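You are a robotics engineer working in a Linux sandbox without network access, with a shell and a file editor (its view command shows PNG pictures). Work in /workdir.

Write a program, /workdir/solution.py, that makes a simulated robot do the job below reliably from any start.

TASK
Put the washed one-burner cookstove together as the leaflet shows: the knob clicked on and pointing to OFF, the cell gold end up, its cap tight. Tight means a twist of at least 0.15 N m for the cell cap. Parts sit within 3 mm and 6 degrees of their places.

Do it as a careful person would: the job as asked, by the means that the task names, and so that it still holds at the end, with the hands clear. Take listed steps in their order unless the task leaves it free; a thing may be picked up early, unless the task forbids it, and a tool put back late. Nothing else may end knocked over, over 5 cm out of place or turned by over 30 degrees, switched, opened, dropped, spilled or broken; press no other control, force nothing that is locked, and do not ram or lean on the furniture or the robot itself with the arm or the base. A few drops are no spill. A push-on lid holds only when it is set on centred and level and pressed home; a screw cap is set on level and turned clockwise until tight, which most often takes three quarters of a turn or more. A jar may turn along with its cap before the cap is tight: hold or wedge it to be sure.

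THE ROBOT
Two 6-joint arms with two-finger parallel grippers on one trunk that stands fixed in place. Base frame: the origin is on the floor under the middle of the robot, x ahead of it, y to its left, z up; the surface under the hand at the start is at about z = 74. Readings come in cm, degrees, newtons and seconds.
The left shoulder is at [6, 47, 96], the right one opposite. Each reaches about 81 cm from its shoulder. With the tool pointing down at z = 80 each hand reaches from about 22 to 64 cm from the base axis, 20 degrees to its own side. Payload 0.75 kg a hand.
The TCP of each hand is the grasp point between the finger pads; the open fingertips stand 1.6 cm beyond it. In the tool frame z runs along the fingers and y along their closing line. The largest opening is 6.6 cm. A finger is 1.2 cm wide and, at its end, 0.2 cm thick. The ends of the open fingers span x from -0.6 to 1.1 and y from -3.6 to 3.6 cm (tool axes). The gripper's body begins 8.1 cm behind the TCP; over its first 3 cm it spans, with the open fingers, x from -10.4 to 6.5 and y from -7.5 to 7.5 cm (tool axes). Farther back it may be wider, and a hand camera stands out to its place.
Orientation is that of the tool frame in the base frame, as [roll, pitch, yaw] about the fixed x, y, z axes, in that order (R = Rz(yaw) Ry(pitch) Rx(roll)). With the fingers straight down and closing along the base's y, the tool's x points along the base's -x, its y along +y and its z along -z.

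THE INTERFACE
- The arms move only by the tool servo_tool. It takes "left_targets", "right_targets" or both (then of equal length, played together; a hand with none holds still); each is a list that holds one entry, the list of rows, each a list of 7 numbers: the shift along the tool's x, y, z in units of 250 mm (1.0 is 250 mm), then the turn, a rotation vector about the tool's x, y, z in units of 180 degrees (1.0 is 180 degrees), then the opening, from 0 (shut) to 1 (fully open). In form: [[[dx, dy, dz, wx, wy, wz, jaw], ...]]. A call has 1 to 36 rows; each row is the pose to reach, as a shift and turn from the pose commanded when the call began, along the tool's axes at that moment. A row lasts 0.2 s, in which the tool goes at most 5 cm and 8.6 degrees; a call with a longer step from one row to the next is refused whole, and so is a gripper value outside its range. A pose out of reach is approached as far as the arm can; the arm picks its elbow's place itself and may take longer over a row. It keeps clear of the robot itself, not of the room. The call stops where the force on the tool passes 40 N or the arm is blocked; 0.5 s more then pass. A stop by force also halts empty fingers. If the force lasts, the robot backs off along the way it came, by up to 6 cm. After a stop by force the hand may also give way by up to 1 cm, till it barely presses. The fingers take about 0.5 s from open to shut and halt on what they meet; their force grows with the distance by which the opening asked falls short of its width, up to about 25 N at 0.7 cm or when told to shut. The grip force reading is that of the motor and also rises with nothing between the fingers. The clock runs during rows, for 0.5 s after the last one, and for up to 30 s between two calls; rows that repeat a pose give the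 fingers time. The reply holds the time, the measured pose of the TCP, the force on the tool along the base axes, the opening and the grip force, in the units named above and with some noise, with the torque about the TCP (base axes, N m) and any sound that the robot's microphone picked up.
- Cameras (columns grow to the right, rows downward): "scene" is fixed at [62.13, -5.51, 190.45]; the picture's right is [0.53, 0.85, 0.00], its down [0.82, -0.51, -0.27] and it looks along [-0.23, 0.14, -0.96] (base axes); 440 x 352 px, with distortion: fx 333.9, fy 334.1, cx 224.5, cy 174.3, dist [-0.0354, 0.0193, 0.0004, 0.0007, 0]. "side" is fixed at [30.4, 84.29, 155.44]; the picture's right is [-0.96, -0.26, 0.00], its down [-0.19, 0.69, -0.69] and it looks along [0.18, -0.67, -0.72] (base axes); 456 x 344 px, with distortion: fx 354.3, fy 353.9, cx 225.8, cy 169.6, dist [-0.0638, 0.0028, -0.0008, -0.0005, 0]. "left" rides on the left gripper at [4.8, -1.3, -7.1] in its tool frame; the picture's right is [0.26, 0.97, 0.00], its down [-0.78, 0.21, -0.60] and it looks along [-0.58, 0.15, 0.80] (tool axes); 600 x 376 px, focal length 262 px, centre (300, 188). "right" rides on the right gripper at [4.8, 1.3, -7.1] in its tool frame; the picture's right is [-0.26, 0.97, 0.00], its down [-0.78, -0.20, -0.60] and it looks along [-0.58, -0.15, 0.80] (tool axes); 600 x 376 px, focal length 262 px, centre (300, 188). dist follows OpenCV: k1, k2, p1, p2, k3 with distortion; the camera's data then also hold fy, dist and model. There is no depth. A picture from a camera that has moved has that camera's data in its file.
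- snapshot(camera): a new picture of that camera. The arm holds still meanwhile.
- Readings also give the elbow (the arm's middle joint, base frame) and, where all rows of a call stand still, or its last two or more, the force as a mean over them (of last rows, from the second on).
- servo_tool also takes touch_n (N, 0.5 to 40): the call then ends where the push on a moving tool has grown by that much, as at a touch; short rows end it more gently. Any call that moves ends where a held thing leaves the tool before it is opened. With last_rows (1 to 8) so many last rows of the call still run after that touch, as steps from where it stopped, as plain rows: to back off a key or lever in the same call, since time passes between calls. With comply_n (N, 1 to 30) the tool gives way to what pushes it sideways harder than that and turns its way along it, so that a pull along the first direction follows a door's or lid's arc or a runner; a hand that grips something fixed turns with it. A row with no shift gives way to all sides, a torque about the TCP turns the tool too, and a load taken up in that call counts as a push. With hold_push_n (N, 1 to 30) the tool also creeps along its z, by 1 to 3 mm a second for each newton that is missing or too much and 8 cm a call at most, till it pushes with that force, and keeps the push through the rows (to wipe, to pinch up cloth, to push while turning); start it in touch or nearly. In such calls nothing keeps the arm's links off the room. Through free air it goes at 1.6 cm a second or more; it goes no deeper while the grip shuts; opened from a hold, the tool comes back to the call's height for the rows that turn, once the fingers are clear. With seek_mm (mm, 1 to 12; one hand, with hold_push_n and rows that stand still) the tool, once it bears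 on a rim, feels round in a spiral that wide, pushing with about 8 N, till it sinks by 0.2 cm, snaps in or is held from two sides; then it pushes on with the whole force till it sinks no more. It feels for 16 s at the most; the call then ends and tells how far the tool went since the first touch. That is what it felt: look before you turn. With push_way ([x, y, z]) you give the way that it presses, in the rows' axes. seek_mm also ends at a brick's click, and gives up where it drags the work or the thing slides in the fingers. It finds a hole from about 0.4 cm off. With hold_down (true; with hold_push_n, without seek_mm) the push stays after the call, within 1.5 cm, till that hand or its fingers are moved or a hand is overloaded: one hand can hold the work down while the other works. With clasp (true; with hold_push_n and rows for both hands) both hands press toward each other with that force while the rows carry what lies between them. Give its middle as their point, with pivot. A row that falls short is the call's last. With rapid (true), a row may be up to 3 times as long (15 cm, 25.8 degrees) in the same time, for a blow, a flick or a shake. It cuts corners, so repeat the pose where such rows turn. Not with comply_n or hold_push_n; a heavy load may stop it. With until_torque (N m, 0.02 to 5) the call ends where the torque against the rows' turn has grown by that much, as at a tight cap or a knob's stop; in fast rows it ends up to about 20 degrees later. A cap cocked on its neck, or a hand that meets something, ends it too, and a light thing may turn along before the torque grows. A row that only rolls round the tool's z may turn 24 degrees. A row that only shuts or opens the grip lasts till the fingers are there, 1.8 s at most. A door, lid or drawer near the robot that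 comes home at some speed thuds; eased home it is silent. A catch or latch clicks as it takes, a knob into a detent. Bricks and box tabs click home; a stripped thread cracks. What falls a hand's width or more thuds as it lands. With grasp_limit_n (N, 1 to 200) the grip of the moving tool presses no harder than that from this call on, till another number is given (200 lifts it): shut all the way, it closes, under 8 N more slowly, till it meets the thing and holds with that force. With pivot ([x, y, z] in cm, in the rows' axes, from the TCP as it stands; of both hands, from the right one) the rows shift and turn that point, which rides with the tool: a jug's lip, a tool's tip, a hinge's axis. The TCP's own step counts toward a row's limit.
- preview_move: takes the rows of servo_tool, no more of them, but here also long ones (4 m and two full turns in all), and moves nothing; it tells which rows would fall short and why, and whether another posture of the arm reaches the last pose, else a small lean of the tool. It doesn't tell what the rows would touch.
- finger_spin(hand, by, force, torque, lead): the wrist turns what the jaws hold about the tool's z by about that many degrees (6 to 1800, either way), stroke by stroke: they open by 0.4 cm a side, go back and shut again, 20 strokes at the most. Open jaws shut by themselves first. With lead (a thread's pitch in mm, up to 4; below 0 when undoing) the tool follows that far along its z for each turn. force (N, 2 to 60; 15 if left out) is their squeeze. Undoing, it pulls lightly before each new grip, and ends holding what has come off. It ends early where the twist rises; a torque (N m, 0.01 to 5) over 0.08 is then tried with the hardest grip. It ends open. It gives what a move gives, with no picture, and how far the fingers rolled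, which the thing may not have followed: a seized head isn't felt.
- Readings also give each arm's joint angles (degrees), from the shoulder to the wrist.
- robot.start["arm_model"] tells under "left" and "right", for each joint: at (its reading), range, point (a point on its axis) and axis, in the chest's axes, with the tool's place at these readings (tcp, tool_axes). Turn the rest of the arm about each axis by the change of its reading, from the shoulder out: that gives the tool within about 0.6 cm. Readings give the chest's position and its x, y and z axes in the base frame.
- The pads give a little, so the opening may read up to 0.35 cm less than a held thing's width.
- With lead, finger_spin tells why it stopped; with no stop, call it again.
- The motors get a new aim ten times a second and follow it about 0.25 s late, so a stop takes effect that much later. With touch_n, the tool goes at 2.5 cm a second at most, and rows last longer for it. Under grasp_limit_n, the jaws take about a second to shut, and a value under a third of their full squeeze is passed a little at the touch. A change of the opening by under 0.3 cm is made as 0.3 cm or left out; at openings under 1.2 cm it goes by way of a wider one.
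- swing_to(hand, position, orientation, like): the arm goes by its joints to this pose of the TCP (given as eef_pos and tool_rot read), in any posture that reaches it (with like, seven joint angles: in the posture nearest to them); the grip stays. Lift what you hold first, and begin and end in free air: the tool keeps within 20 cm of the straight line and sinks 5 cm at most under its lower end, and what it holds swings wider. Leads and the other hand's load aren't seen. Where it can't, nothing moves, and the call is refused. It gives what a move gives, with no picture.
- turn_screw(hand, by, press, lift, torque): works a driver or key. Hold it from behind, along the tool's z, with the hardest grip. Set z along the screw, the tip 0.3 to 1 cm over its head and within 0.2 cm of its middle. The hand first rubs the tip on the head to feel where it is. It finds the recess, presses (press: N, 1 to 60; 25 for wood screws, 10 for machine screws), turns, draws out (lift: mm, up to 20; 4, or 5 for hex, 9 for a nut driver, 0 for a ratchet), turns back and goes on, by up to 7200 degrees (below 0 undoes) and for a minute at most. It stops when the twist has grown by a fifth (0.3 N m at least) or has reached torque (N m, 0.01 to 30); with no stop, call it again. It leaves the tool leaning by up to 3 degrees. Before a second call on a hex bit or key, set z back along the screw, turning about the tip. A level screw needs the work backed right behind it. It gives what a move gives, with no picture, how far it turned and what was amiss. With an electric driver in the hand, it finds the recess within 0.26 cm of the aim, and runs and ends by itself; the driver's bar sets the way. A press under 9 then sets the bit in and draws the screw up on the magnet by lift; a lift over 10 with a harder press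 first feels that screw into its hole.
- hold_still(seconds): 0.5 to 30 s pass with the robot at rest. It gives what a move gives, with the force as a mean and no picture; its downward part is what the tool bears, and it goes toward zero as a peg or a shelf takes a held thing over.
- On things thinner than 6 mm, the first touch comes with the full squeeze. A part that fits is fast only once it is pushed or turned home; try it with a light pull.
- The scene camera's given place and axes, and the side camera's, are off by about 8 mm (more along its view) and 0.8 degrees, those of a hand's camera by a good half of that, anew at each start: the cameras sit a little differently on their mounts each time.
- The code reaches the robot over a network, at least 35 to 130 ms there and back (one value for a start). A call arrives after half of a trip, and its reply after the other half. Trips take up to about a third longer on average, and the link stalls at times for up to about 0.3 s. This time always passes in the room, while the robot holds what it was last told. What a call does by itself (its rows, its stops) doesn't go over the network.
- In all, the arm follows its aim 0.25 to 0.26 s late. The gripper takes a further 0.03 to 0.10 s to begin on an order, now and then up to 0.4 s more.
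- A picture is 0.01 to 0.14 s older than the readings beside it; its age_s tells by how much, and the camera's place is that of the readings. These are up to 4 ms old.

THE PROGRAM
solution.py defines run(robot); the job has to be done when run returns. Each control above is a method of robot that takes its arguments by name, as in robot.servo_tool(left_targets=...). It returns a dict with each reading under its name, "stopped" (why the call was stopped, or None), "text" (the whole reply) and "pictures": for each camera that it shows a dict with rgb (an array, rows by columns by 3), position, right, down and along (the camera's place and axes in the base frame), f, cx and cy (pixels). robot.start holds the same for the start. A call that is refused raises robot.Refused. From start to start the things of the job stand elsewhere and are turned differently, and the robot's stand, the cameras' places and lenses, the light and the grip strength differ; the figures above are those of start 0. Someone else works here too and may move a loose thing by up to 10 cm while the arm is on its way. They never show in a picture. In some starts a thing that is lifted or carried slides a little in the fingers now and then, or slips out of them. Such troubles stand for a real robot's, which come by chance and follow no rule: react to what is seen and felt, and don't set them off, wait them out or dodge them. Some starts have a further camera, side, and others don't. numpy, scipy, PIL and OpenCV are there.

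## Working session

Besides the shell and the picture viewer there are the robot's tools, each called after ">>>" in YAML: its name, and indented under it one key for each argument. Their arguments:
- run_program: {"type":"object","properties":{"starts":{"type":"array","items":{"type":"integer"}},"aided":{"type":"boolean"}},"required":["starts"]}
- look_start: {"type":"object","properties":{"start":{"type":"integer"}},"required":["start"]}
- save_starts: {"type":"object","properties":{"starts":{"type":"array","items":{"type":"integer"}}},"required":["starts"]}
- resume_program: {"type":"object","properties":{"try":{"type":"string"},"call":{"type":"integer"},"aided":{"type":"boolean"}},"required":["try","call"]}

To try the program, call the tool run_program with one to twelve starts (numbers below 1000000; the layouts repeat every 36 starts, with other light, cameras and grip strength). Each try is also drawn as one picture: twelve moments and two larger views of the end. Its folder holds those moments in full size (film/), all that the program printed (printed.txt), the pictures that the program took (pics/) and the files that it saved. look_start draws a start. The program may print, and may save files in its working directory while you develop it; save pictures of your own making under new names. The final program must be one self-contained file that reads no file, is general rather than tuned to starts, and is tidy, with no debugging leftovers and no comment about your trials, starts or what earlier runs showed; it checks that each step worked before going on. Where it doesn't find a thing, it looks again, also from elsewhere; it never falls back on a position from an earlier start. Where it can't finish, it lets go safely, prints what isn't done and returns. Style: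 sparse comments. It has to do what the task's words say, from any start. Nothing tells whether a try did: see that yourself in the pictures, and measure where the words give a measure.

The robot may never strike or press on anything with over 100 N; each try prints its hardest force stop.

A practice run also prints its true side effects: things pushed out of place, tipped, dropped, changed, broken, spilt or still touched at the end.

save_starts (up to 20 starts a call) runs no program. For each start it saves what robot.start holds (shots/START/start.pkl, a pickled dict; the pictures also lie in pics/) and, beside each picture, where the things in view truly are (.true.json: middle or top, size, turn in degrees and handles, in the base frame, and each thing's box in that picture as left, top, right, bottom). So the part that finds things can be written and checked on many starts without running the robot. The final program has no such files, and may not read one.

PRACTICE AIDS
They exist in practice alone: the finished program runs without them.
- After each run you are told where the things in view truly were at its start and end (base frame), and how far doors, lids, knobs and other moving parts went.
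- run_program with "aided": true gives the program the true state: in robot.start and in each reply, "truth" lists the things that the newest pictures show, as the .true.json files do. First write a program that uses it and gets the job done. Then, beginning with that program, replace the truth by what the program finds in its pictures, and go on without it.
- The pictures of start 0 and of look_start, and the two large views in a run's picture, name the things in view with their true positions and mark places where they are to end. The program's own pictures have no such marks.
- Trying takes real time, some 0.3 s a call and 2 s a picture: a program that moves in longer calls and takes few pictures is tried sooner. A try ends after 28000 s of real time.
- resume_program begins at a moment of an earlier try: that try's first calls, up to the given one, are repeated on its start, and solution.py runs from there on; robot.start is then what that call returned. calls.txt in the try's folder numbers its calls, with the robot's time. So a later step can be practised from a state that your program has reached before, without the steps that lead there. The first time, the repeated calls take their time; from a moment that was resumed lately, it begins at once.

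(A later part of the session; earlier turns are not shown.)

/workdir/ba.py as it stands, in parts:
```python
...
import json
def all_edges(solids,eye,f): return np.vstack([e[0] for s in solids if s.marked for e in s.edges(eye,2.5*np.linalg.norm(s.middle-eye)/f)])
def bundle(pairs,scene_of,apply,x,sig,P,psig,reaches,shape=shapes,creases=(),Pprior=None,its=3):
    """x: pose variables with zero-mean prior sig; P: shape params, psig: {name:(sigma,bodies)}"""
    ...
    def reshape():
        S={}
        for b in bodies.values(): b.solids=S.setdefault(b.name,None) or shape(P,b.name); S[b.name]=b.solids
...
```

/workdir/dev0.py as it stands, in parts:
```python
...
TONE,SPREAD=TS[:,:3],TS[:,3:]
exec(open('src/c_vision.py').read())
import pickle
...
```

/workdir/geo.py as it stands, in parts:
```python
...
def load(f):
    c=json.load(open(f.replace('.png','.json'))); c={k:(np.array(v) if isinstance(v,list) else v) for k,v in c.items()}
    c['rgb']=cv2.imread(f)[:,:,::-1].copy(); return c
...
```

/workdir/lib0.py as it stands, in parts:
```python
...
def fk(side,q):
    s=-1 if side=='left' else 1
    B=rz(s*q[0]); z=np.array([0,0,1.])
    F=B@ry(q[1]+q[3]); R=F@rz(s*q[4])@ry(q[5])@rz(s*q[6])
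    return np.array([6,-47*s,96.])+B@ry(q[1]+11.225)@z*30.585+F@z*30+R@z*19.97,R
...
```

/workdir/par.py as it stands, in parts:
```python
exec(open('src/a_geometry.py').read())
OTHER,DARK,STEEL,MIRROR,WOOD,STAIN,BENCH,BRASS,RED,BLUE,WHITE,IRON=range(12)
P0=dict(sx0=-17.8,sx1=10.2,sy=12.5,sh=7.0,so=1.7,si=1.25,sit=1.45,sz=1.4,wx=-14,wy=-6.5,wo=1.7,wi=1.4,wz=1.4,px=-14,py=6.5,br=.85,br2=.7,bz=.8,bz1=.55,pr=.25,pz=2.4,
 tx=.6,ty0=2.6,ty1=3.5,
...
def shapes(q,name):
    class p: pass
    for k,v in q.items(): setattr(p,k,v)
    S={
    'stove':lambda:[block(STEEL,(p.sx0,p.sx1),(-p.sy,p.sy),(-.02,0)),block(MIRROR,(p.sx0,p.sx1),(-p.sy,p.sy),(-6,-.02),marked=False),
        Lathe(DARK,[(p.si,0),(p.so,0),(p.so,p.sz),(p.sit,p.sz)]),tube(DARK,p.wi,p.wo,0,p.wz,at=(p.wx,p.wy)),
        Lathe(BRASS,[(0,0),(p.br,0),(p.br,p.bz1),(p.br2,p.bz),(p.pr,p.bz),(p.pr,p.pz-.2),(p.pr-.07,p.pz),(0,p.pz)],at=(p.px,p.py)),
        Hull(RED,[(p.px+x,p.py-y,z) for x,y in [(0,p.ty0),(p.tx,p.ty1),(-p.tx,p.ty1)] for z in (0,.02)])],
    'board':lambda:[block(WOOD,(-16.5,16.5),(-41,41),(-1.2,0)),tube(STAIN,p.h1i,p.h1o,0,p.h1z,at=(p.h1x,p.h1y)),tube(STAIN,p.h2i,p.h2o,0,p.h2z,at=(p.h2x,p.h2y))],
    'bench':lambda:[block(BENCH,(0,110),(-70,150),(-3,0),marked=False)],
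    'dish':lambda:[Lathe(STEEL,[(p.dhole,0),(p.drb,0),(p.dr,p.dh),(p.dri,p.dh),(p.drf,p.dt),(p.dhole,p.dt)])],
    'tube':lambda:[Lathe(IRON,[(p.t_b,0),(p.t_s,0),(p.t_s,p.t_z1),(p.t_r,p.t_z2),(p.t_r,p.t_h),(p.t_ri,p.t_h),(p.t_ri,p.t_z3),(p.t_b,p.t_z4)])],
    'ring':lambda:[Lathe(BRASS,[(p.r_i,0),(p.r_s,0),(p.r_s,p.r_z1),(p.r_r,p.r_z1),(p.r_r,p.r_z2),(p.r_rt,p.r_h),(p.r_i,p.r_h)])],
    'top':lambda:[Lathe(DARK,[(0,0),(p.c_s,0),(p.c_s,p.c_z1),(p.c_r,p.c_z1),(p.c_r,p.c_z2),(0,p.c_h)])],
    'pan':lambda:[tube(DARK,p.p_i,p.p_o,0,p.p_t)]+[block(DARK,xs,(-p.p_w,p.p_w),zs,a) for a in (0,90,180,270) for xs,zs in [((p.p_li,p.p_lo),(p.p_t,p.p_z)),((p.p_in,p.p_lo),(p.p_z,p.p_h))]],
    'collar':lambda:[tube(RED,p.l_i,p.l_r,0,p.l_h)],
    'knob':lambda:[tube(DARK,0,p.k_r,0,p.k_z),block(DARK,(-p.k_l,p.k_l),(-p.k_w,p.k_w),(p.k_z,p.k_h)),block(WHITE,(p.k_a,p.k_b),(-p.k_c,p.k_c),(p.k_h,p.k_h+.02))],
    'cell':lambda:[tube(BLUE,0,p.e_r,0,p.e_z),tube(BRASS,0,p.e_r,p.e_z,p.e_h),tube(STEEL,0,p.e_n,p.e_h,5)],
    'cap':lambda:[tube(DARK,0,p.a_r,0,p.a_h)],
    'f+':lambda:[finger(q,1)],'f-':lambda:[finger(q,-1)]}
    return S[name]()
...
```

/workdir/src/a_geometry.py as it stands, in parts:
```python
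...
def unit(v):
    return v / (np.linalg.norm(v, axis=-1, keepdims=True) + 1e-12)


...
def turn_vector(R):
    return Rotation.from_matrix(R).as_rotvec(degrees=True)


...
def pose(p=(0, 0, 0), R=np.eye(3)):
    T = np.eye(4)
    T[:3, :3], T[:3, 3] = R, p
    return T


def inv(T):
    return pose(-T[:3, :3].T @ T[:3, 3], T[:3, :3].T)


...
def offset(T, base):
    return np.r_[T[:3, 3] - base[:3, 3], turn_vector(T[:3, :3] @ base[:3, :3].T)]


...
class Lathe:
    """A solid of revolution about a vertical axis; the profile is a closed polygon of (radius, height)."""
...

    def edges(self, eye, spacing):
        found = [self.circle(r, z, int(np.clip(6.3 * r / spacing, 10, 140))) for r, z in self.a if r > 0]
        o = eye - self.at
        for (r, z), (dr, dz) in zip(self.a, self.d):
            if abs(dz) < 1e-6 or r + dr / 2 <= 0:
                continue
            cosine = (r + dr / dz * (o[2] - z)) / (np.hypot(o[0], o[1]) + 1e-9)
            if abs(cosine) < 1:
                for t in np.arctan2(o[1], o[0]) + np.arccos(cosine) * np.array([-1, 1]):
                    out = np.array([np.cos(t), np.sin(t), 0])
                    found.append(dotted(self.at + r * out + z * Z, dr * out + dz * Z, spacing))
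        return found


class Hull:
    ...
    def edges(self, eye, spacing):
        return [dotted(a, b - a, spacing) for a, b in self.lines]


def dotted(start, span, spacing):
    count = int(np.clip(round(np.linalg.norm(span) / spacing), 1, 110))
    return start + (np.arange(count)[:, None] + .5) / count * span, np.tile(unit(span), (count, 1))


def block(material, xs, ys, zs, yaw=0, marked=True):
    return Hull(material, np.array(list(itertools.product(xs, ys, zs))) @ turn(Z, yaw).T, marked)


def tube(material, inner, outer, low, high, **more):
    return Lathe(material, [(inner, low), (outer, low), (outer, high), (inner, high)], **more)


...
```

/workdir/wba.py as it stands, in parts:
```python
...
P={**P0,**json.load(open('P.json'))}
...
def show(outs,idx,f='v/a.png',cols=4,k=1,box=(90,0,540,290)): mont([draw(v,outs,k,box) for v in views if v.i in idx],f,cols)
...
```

View /workdir/v/a.png

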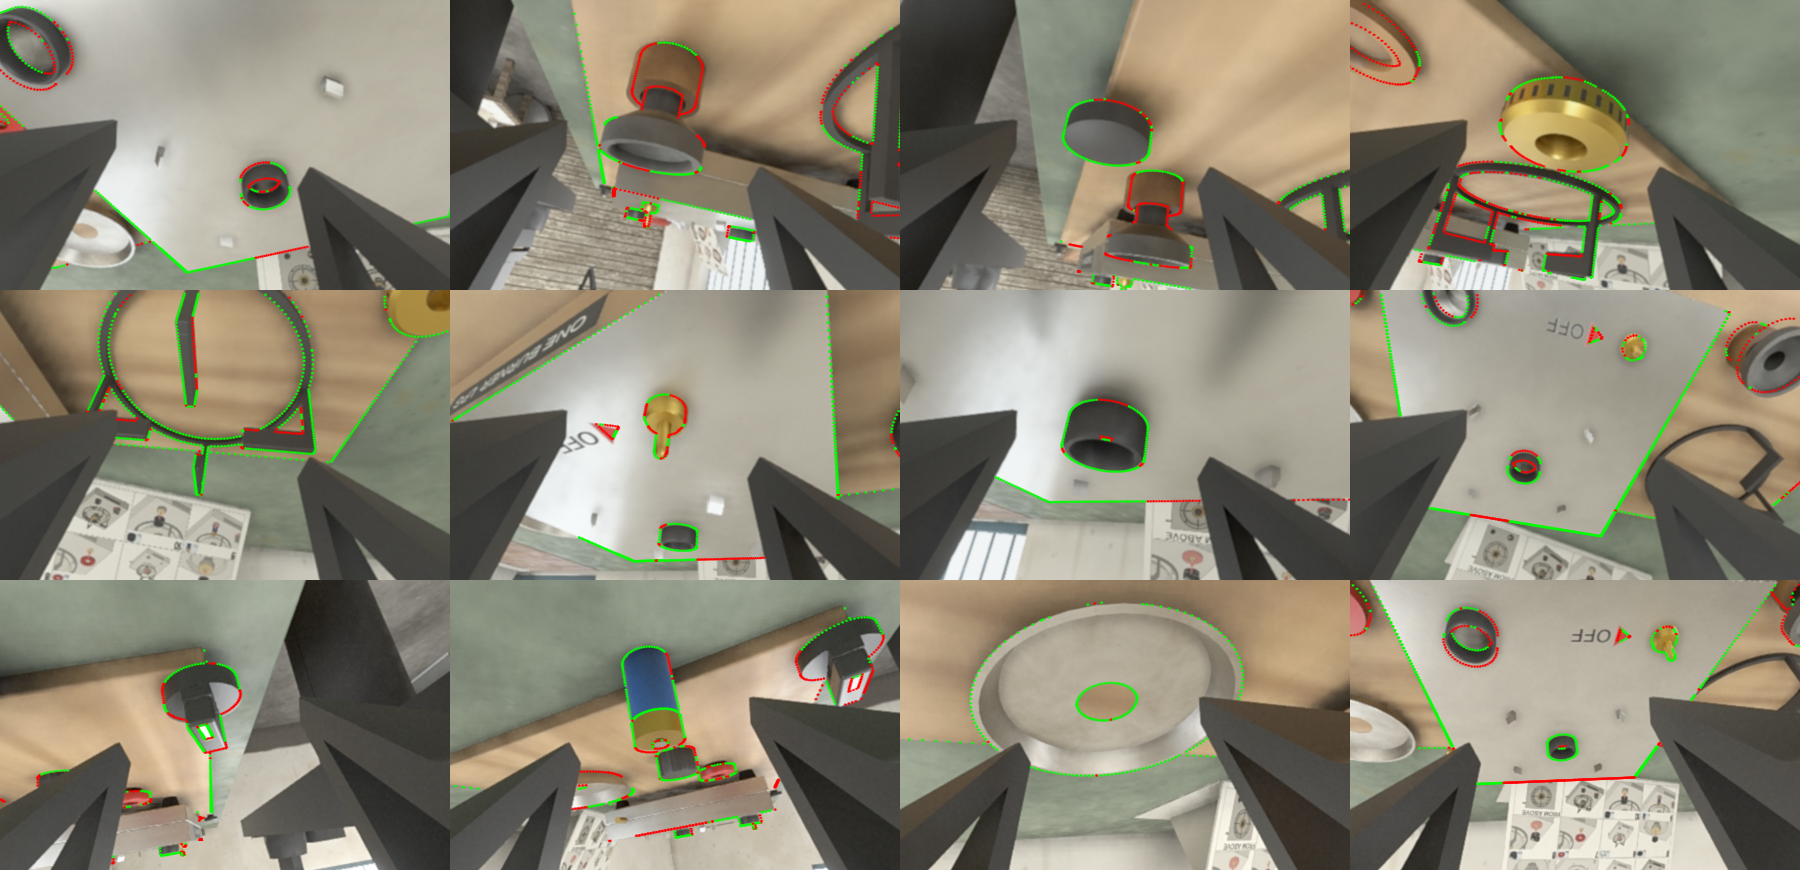

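```bash
cd /workdir && python3 - <<'E'
s=open('src/a_geometry.py').read()
a=s.index('def dotted'); b=s.index('def block')
s=s[:a]+'''def dotted(start, span, eye, pitch):
    """Points and tangents along a line, about pitch radians apart as seen from the eye."""
    way = unit(span)
    foot = start + way * ((eye - start) @ way)
    away = np.linalg.norm(eye - foot)
    first, last = (np.arctan2((p - foot) @ way, away) for p in (start, start + span))
    count = int(np.clip(round((last - first) / pitch), 1, 110))
    t = first + (np.arange(count)[:, None] + .5) / count * (last - first)
    return foot + away * np.tan(t) * way, np.tile(way, (count, 1))


'''+s[b:]
s=s.replace('''    def edges(self, eye, spacing):
        found =''','''    def edges(self, eye, pitch):
        spacing = pitch * np.linalg.norm(eye - self.middle)
        found =''').replace("dr * out + dz * Z, spacing))","dr * out + dz * Z, eye, pitch))").replace('''    def edges(self, eye, spacing):
        return [dotted(a, b - a, spacing)''','''    def edges(self, eye, pitch):
        return [dotted(a, b - a, eye, pitch)''')
open('src/a_geometry.py','w').write(s)
s=open('src/c_vision.py').read()
s=s.replace('''if s.marked
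                 for e in s.edges(local_eye, 2.5 * np.linalg.norm(s.middle - local_eye) / view.f)]''','''if s.marked for e in s.edges(local_eye, 2.5 / view.f)]''')
open('src/c_vision.py','w').write(s)
s=open('ba.py').read().replace("2.5*np.linalg.norm(s.middle-eye)/f","2.5/f"); open('ba.py','w').write(s)
s=open('par.py').read()
s=s.replace("Lathe(DARK,[(p.si,0),(p.so,0),(p.so,p.sz),(p.sit,p.sz)]),tube(DARK,p.wi,p.wo,0,p.wz,at=(p.wx,p.wy))","Lathe(DARK,[(p.si,0),(p.so,0),(p.so,p.sz-.3),(p.so2,p.sz),(p.sit,p.sz),(p.si,p.sz-.3)]),Lathe(DARK,[(p.wi,0),(p.wo,0),(p.wo,p.wz-.2),(p.wo2,p.wz),(p.wit,p.wz),(p.wi,p.wz-.2)],at=(p.wx,p.wy))")
s=s.replace("[(p.r_i,0),(p.r_s,0),(p.r_s,p.r_z1),(p.r_r,p.r_z1),(p.r_r,p.r_z2),(p.r_rt,p.r_h),(p.r_i,p.r_h)]","[(p.r_i,0),(p.r_s,0),(p.r_s,p.r_z1),(p.r_r0,p.r_z1),(p.r_r,p.r_z2),(p.r_rt,p.r_h),(p.r_it,p.r_h)]")
s=s.replace("P0=dict(","P0=dict(so2=1.6,wo2=1.65,wit=1.5,r_r0=2.9,r_it=1.15,")
open('par.py','w').write(s)
E
cat > wba2.py <<'E'
from wba import *
import wba
x,P1=pickle.load(open('wba.pkl','rb')); P.update(P1)
P.update(h1o=2.1,h1i=1.35,h2o=2.1)
grp=dict(d='dish',t='tube',r='ring',c='top',p='pan',l='collar',k='knob',e='cell',a='cap')
ps={k:(.15,['stove']) for k in 'sx0 sx1 sy so so2 si sit sz wx wy wo wo2 wit wi wz px py br br2 bz bz1 pr pz tx ty0 ty1'.split()}
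ps.update({k:(.15,['dish']) for k in 'dr dri drb drf dh dhole'.split()})
ps.update({k:(.2,['board']) for k in P if k[:2] in('h1','h2')})
ps.update({k:(.15,[grp[k[0]]]) for k in P if k[1]=='_'})
for k in 't_h r_h c_h p_h l_h k_h a_h'.split(): ps[k]=(.02,ps[k][1])
outs,sd=bundle(pairs,lambda v:v.scene,apply,x,sig,P,ps,[8,6,4,3,3,2,2],creases=('dish','tube','ring','top','cap','collar','cell','board'))
X_=x.reshape(-1,6); print(X_[:2]); 
for b in bl: print(b.name,b.T[:3,3],turn_vector(b.T[:3,:3]))
for k,v in enumerate(views): print(v.i,v.q[J6].round(),X_[2+k]+X_[int(v.side=='right')],offset(v.T@inv(v.mount),pose(*lib0.fk(v.side,v.q))))
pickle.dump((x,P),open('wba2.pkl','wb'))
show(outs,[13,15,18,20,22,27,32,35,41,43,46,49,50,53,56],cols=5,k=2,box=(205,50,395,220))
E
time python3 wba2.py
```

```text
8 median miss 0.308
6 median miss 0.258
4 median miss 0.209
3 median miss 0.21
3 median miss 0.202
2 median miss 0.187
2 median miss 0.182
sx0=-18.078(0.01) sx1=10.030(0.02) sy=12.555(0.01) so=1.681(0.00) so2=1.552(0.01) si=1.265(0.01) sit=1.344(0.02) sz=1.372(0.01) wx=-14.056(0.01) wy=-7.542(0.01) wo=1.646(0.00) wo2=1.573(0.01) wit=1.532(0.02) wi=1.366(0.01) wz=1.190(0.01) px=-14.053(0.01) py=6.542(0.01) br=0.940(0.00) br2=0.795(0.01) bz=0.794(0.01) bz1=0.369(0.03) pr=0.289(0.00) pz=2.362(0.01) tx=0.844(0.01) ty0=2.795(0.01) ty1=3.714(0.01) dr=7.314(0.01) dri=6.949(0.01) drb=6.184(0.01) drf=6.148(0.01) dh=1.749(0.01) dhole=1.821(0.00) h1x=-11.005(0.01) h1y=19.483(0.01) h1o=2.193(0.00) h1i=1.375(0.01) h1z=2.211(0.01) h2x=-10.981(0.01) h2y=36.569(0.01) h2o=2.023(0.00) h2i=1.193(0.01) h2z=0.604(0.01) r_r0=2.881(0.01) r_it=1.199(0.00) t_s=1.216(0.01) t_z1=3.346(0.02) t_z2=4.591(0.02) t_r=2.906(0.00) t_ri=2.464(0.00) t_z3=5.041(0.02) t_b=0.727(0.02) t_z4=3.933(0.06) t_h=5.797(0.01) r_s=2.196(0.02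) r_z1=0.604(0.02) r_z2=1.564(0.01) r_rt=2.602(0.00) r_i=1.083(0.01) r_h=1.942(0.01) r_r=2.897(0.00) c_s=0.954(0.05) c_z1=0.778(0.02) c_z2=1.671(0.02) c_h=1.900(0.02) c_r=1.999(0.00) p_o=8.775(0.01) p_i=8.224(0.01) p_t=0.633(0.01) p_w=0.272(0.00) p_in=3.663(0.01) p_z=5.315(0.01) p_h=6.935(0.01) p_li=8.316(0.01) p_lo=8.860(0.01) l_r=2.385(0.01) l_i=1.018(0.01) l_h=0.932(0.01) k_r=1.903(0.01) k_z=0.989(0.02) k_w=0.566(0.01) k_l=1.860(0.01) k_h=2.825(0.01) k_a=0.092(0.01) k_b=1.727(0.01) k_c=0.218(0.00) e_r=1.287(0.00) e_z=3.667(0.01) e_h=4.782(0.01) e_n=0.398(0.01) a_r=1.869(0.00) a_h=2.395(0.01)
[[-0.01  0.2  -0.33 -0.35  0.58  1.02]
 [ 0.72  0.1  -0.03 -1.53 -0.23  0.72]]
dish [ 55.53 -19.21  75.17] [ 0.04  0.02 -0.  ]
tube [33.97 27.46 75.2 ] [ 0.   -0.02 -0.  ]
ring [42.01 47.74 75.21] [-0.02 -0.01 -0.  ]
top [28.96 34.5  75.2 ] [-0.   -0.01  0.  ]
pan [50.55 34.   75.23] [ 0.04 -0.    0.04]
collar [ 38.49 -11.93  75.9 ] [ 0.    0.02 -0.  ]
cell [ 38.71 -34.39  74.04] [ 0.   -0.03 -0.  ]
knob [ 28.89 -31.42  75.22] [ -0.01   0.   -79.81]
cap [ 41.39 -20.82  75.2 ] [ 0.01  0.01 -0.  ]
board [44.99  7.99 75.16] [ 0.03 -0.01  0.04]
bench [23.  0. 74.] [0. 0. 0.]
stove [50.19  7.91 82.18] [0.03 0.02 0.03]
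stove [50.25  7.88 82.18] [0.04 0.03 0.12]
stove [50.22  7.58 82.2 ] [-0.02  0.01  1.95]
stove [50.25  7.61 82.15] [ 0.   -0.02  1.94]
0 [  38.   14.  106.   74.   45. -101.] [ 0.69  0.01  0.2  -1.46 -0.38  0.33] [-0.51  0.1  -0.46 -1.2  -0.55  0.94]
12 [48. 31. 74. -1. 66.  6.] [ 0.28  0.26 -0.5  -0.37  0.62  1.54] [-0.1  -0.1   0.01  0.34  0.14  1.17]
13 [ 35.   9. 122.  -0.  49.  -0.] [ 0.26  0.1  -0.22 -0.35  0.37  1.55] [-0.03 -0.04  0.03  0.37  0.04  1.06]
14 [ 35.  -4. 138.   0.  32.  -0.] [ 0.31  0.12 -0.24 -0.46  0.35  1.62] [-0.02 -0.08  0.02  0.07  0.23  0.93]
15 [  -3.   14.  136.   61.   54. -141.] [ 0.02  0.25 -0.26 -0.2   0.48  1.01] [-0.03 -0.07  0.01 -0.27  0.93  0.31]
16 [ 76.  12. 136. -58.  56. 140.] [ 0.42  0.43 -0.54 -0.18  0.7   1.51] [ 0.01 -0.26  0.09 -0.61 -0.89  0.8 ]
17 [ 28.   6. 140.   0.  34.  -2.] [ 0.26  0.13 -0.22 -0.41  0.34  1.47] [-0.   -0.04  0.01  0.33  0.12  0.88]
18 [  -6.   11.  146.   57.   43. -146.] [-0.15  0.39 -0.33 -0.16  0.54  0.76] [ 0.03 -0.03 -0.01 -0.39  0.75  0.45]
19 [ 73.  10. 146. -58.  54. 152.] [ 0.47  0.43 -0.43 -0.18  0.6   1.56] [ 0.04 -0.24  0.06 -0.5  -0.98  0.66]
20 [ -1.  19. 118.  -0.  43.  -1.] [ 0.03  0.19 -0.17 -0.19  0.14  1.14] [ 0.03  0.03 -0.05  0.13  0.15  0.97]
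21 [-1. 32. 98. -0. 70. -1.] [-0.03  0.24 -0.39 -0.14  0.44  0.98] [0.04 0.07 0.   0.44 0.3  0.87]
22 [ -25.   20.  128.   55.   44. -131.] [-0.07  0.34 -0.4  -0.11  0.48  0.91] [ 0.08 -0.01 -0.03 -0.6   0.54  0.51]
23 [ -36.   26.  128.   63.   56. -147.] [-0.12  0.37 -0.45 -0.29  0.63  0.94] [ 0.05  0.02  0.   -0.76  0.55  0.24]
24 [16. 20. 92.  0. 68.  1.] [ 0.09  0.17 -0.41 -0.27  0.57  1.23] [0.01 0.01 0.07 0.34 0.24 1.04]
25 [16. 37. 65.  0. 93.  1.] [ 0.14  0.22 -0.53 -0.25  0.59  1.36] [ 0.01 -0.03  0.09  0.66  0.1   1.13]
26 [ 17.  -2. 128.  -2.  29.   4.] [ 0.14  0.13 -0.28 -0.36  0.42  1.4 ] [ 0.03 -0.03  0.02 -0.2   0.31  0.94]
27 [ -20.   31.  103.   53.   70. -130.] [-0.06  0.27 -0.45 -0.32  0.61  1.11] [-0.02  0.04  0.01 -0.29  0.98  0.2 ]
28 [47. 25. 94.  0. 62.  2.] [ 0.21  0.28 -0.52 -0.22  0.52  1.42] [-0.02 -0.13  0.03  0.34  0.04  1.11]
29 [47. 45. 62.  1. 98.  2.] [ 0.21  0.34 -0.71 -0.19  0.67  1.4 ] [-0.03 -0.12  0.08  0.75 -0.36  0.99]
30 [47. 25. 93. -0. 62. 67.] [ 0.34  0.25 -0.53 -0.33  0.54  1.53] [-0.06 -0.17  0.05  0.4  -0.05  1.03]
31 [ 47.  24.  94.  -0.  62. -72.] [ 0.08  0.37 -0.72 -0.08  0.77  1.17] [ 0.04 -0.1   0.05  0.36  0.21  1.05]
32 [ 48.  12. 119.  -3.  25.   6.] [ 0.34  0.26 -0.32 -0.73  0.31  1.95] [-0.05 -0.15 -0.06 -0.02  0.31  0.98]
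33 [ 68.  20. 120. -72.  47. 124.] [ 0.32  0.41 -0.6  -0.21  0.66  1.29] [ 0.05 -0.28  0.1  -0.72 -0.58  0.79]
34 [  27.   18.  123.   77.   43. -125.] [-1.62  0.69 -1.07 -2.45  2.66  0.78] [ 0.25  0.6   0.02 -0.26  1.05 -1.38]
35 [41. 46. 57.  0. 68. -1.] [ 0.09  0.17 -0.2  -0.99  0.61  1.02] [ 0.04  0.27 -0.1   0.99 -0.09  0.7 ]
36 [41. 31. 92.  1. 22. -1.] [-0.2   0.1  -0.11 -0.05  0.46  0.93] [ 0.07  0.21 -0.12 -0.06  0.66  0.94]
37 [ 54.  33.  97. -75.  34. 104.] [-0.1   0.12 -0.12 -0.38  0.62  1.64] [ 0.2   0.21  0.05 -0.7  -0.25  1.37]
38 [47. 21. 74. -0. 80.  5.] [-0.69 -0.42  0.45 -0.03  0.4  -1.2 ] [ 0.19  0.65  0.09  0.4   0.21 -0.51]
39 [53. 27. 65. -4. 86. 53.] [-0.39 -0.69  0.91 -0.26  0.16 -0.84] [ 0.08  0.6   0.11  0.53  0.04 -0.45]
40 [ 38.  19.  78.   7.  78. -43.] [-0.9   0.03 -0.15  0.06  0.73 -1.51] [ 0.31  0.66  0.04  0.31  0.31 -0.68]
41 [ 34.   7. 136.   0.  37.  -1.] [ 0.84  0.05  0.06 -1.61 -0.4   1.02] [ 0.03  0.1  -0.04 -0.62 -0.8   1.1 ]
42 [ 34.  24. 114.  -0.  67.  -0.] [ 0.67 -0.07  0.19 -1.43 -0.45  0.78] [ 0.1  -0.08 -0.06 -0.86 -1.02  1.03]
43 [  -1.   16.  141.   56.   49. -149.] [ 0.73  0.02  0.14 -1.33 -0.41  0.43] [-0.44  0.03 -0.22 -0.9   0.2   1.47]
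44 [ 71.   9. 148. -64.  46. 146.] [ 0.99  0.32 -0.36 -1.2   0.13  0.71] [-0.01  0.67  0.08  0.22 -0.71  1.5 ]
45 [ 21.  14. 120.  -0.  46.   1.] [ 0.77  0.07  0.07 -1.69 -0.42  0.96] [ 0.07  0.07 -0.06 -1.   -0.72  1.  ]
46 [  -9.   18.  132.   59.   48. -137.] [ 0.63 -0.    0.13 -1.36 -0.31  0.3 ] [-0.4   0.15 -0.23 -0.89  0.28  1.44]
47 [36. 30. 98.  0. 53.  2.] [ 0.68  0.02 -0.01 -1.49 -0.19  0.74] [-0.01  0.13 -0.01 -0.84 -0.85  0.84]
48 [36. 45. 72.  0. 83.  1.] [ 0.62  0.01 -0.01 -1.4  -0.1   0.77] [ 0.03  0.03 -0.01 -1.15 -0.99  0.54]
49 [ 60.  26. 119. -66.  45. 128.] [ 0.78  0.28 -0.27 -1.6   0.02  0.82] [-0.03  0.69  0.12  0.05 -0.94  1.47]
50 [47. 36. 87. -0. 57.  3.] [ 0.56  0.09 -0.29 -1.1   0.08  0.49] [-0.02  0.2   0.05 -0.53 -0.77  0.67]
51 [47. 52. 57.  1. 91.  2.] [ 0.39 -0.46  0.38 -0.84 -0.57  0.47] [ 0.05  0.11  0.18 -0.18 -1.14  0.22]
52 [ 67.  30. 114. -68.  42. 123.] [ 0.99  0.29 -0.33 -1.42  0.21  0.83] [-0.32  0.73  0.13  0.15 -0.91  1.39]
53 [29. 49. 56. -0. 75. -0.] [ 0.72  0.12 -0.1  -1.77 -0.15  0.79] [ 0.02  0.13 -0.05 -1.42 -0.98  0.39]
54 [ 29.  28. 104.   2.  18.  -3.] [ 0.7   0.1  -0.03 -1.94 -0.3   1.02] [-0.14  0.41 -0.03 -0.7  -0.65  1.13]
56 [58. 48. 53. -0. 77.  0.] [ 0.71  0.18  0.05 -1.83 -0.35  0.76] [-0.02  0.11 -0.18 -0.8  -1.58  0.29]
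57 [58. 29. 94. -1. 28.  1.] [ 0.7   0.27 -0.11 -2.07 -0.22  1.  ] [-0.24  0.25 -0.14 -0.59 -1.11  0.95]
59 [57. 26. 78. -1. 51.  2.] [ 0.68  0.34 -0.18 -1.88 -0.28  0.77] [-0.04  0.23 -0.15 -0.7  -1.33  0.46]
60 [ 69.  34.  63. -20.  68.  54.] [ 0.78  0.37 -0.09 -1.98 -0.29  0.9 ] [-0.1   0.3  -0.07 -0.33 -1.7   0.32]
real	0m41.447s
user	0m48.998s
sys	0m0.214s
```

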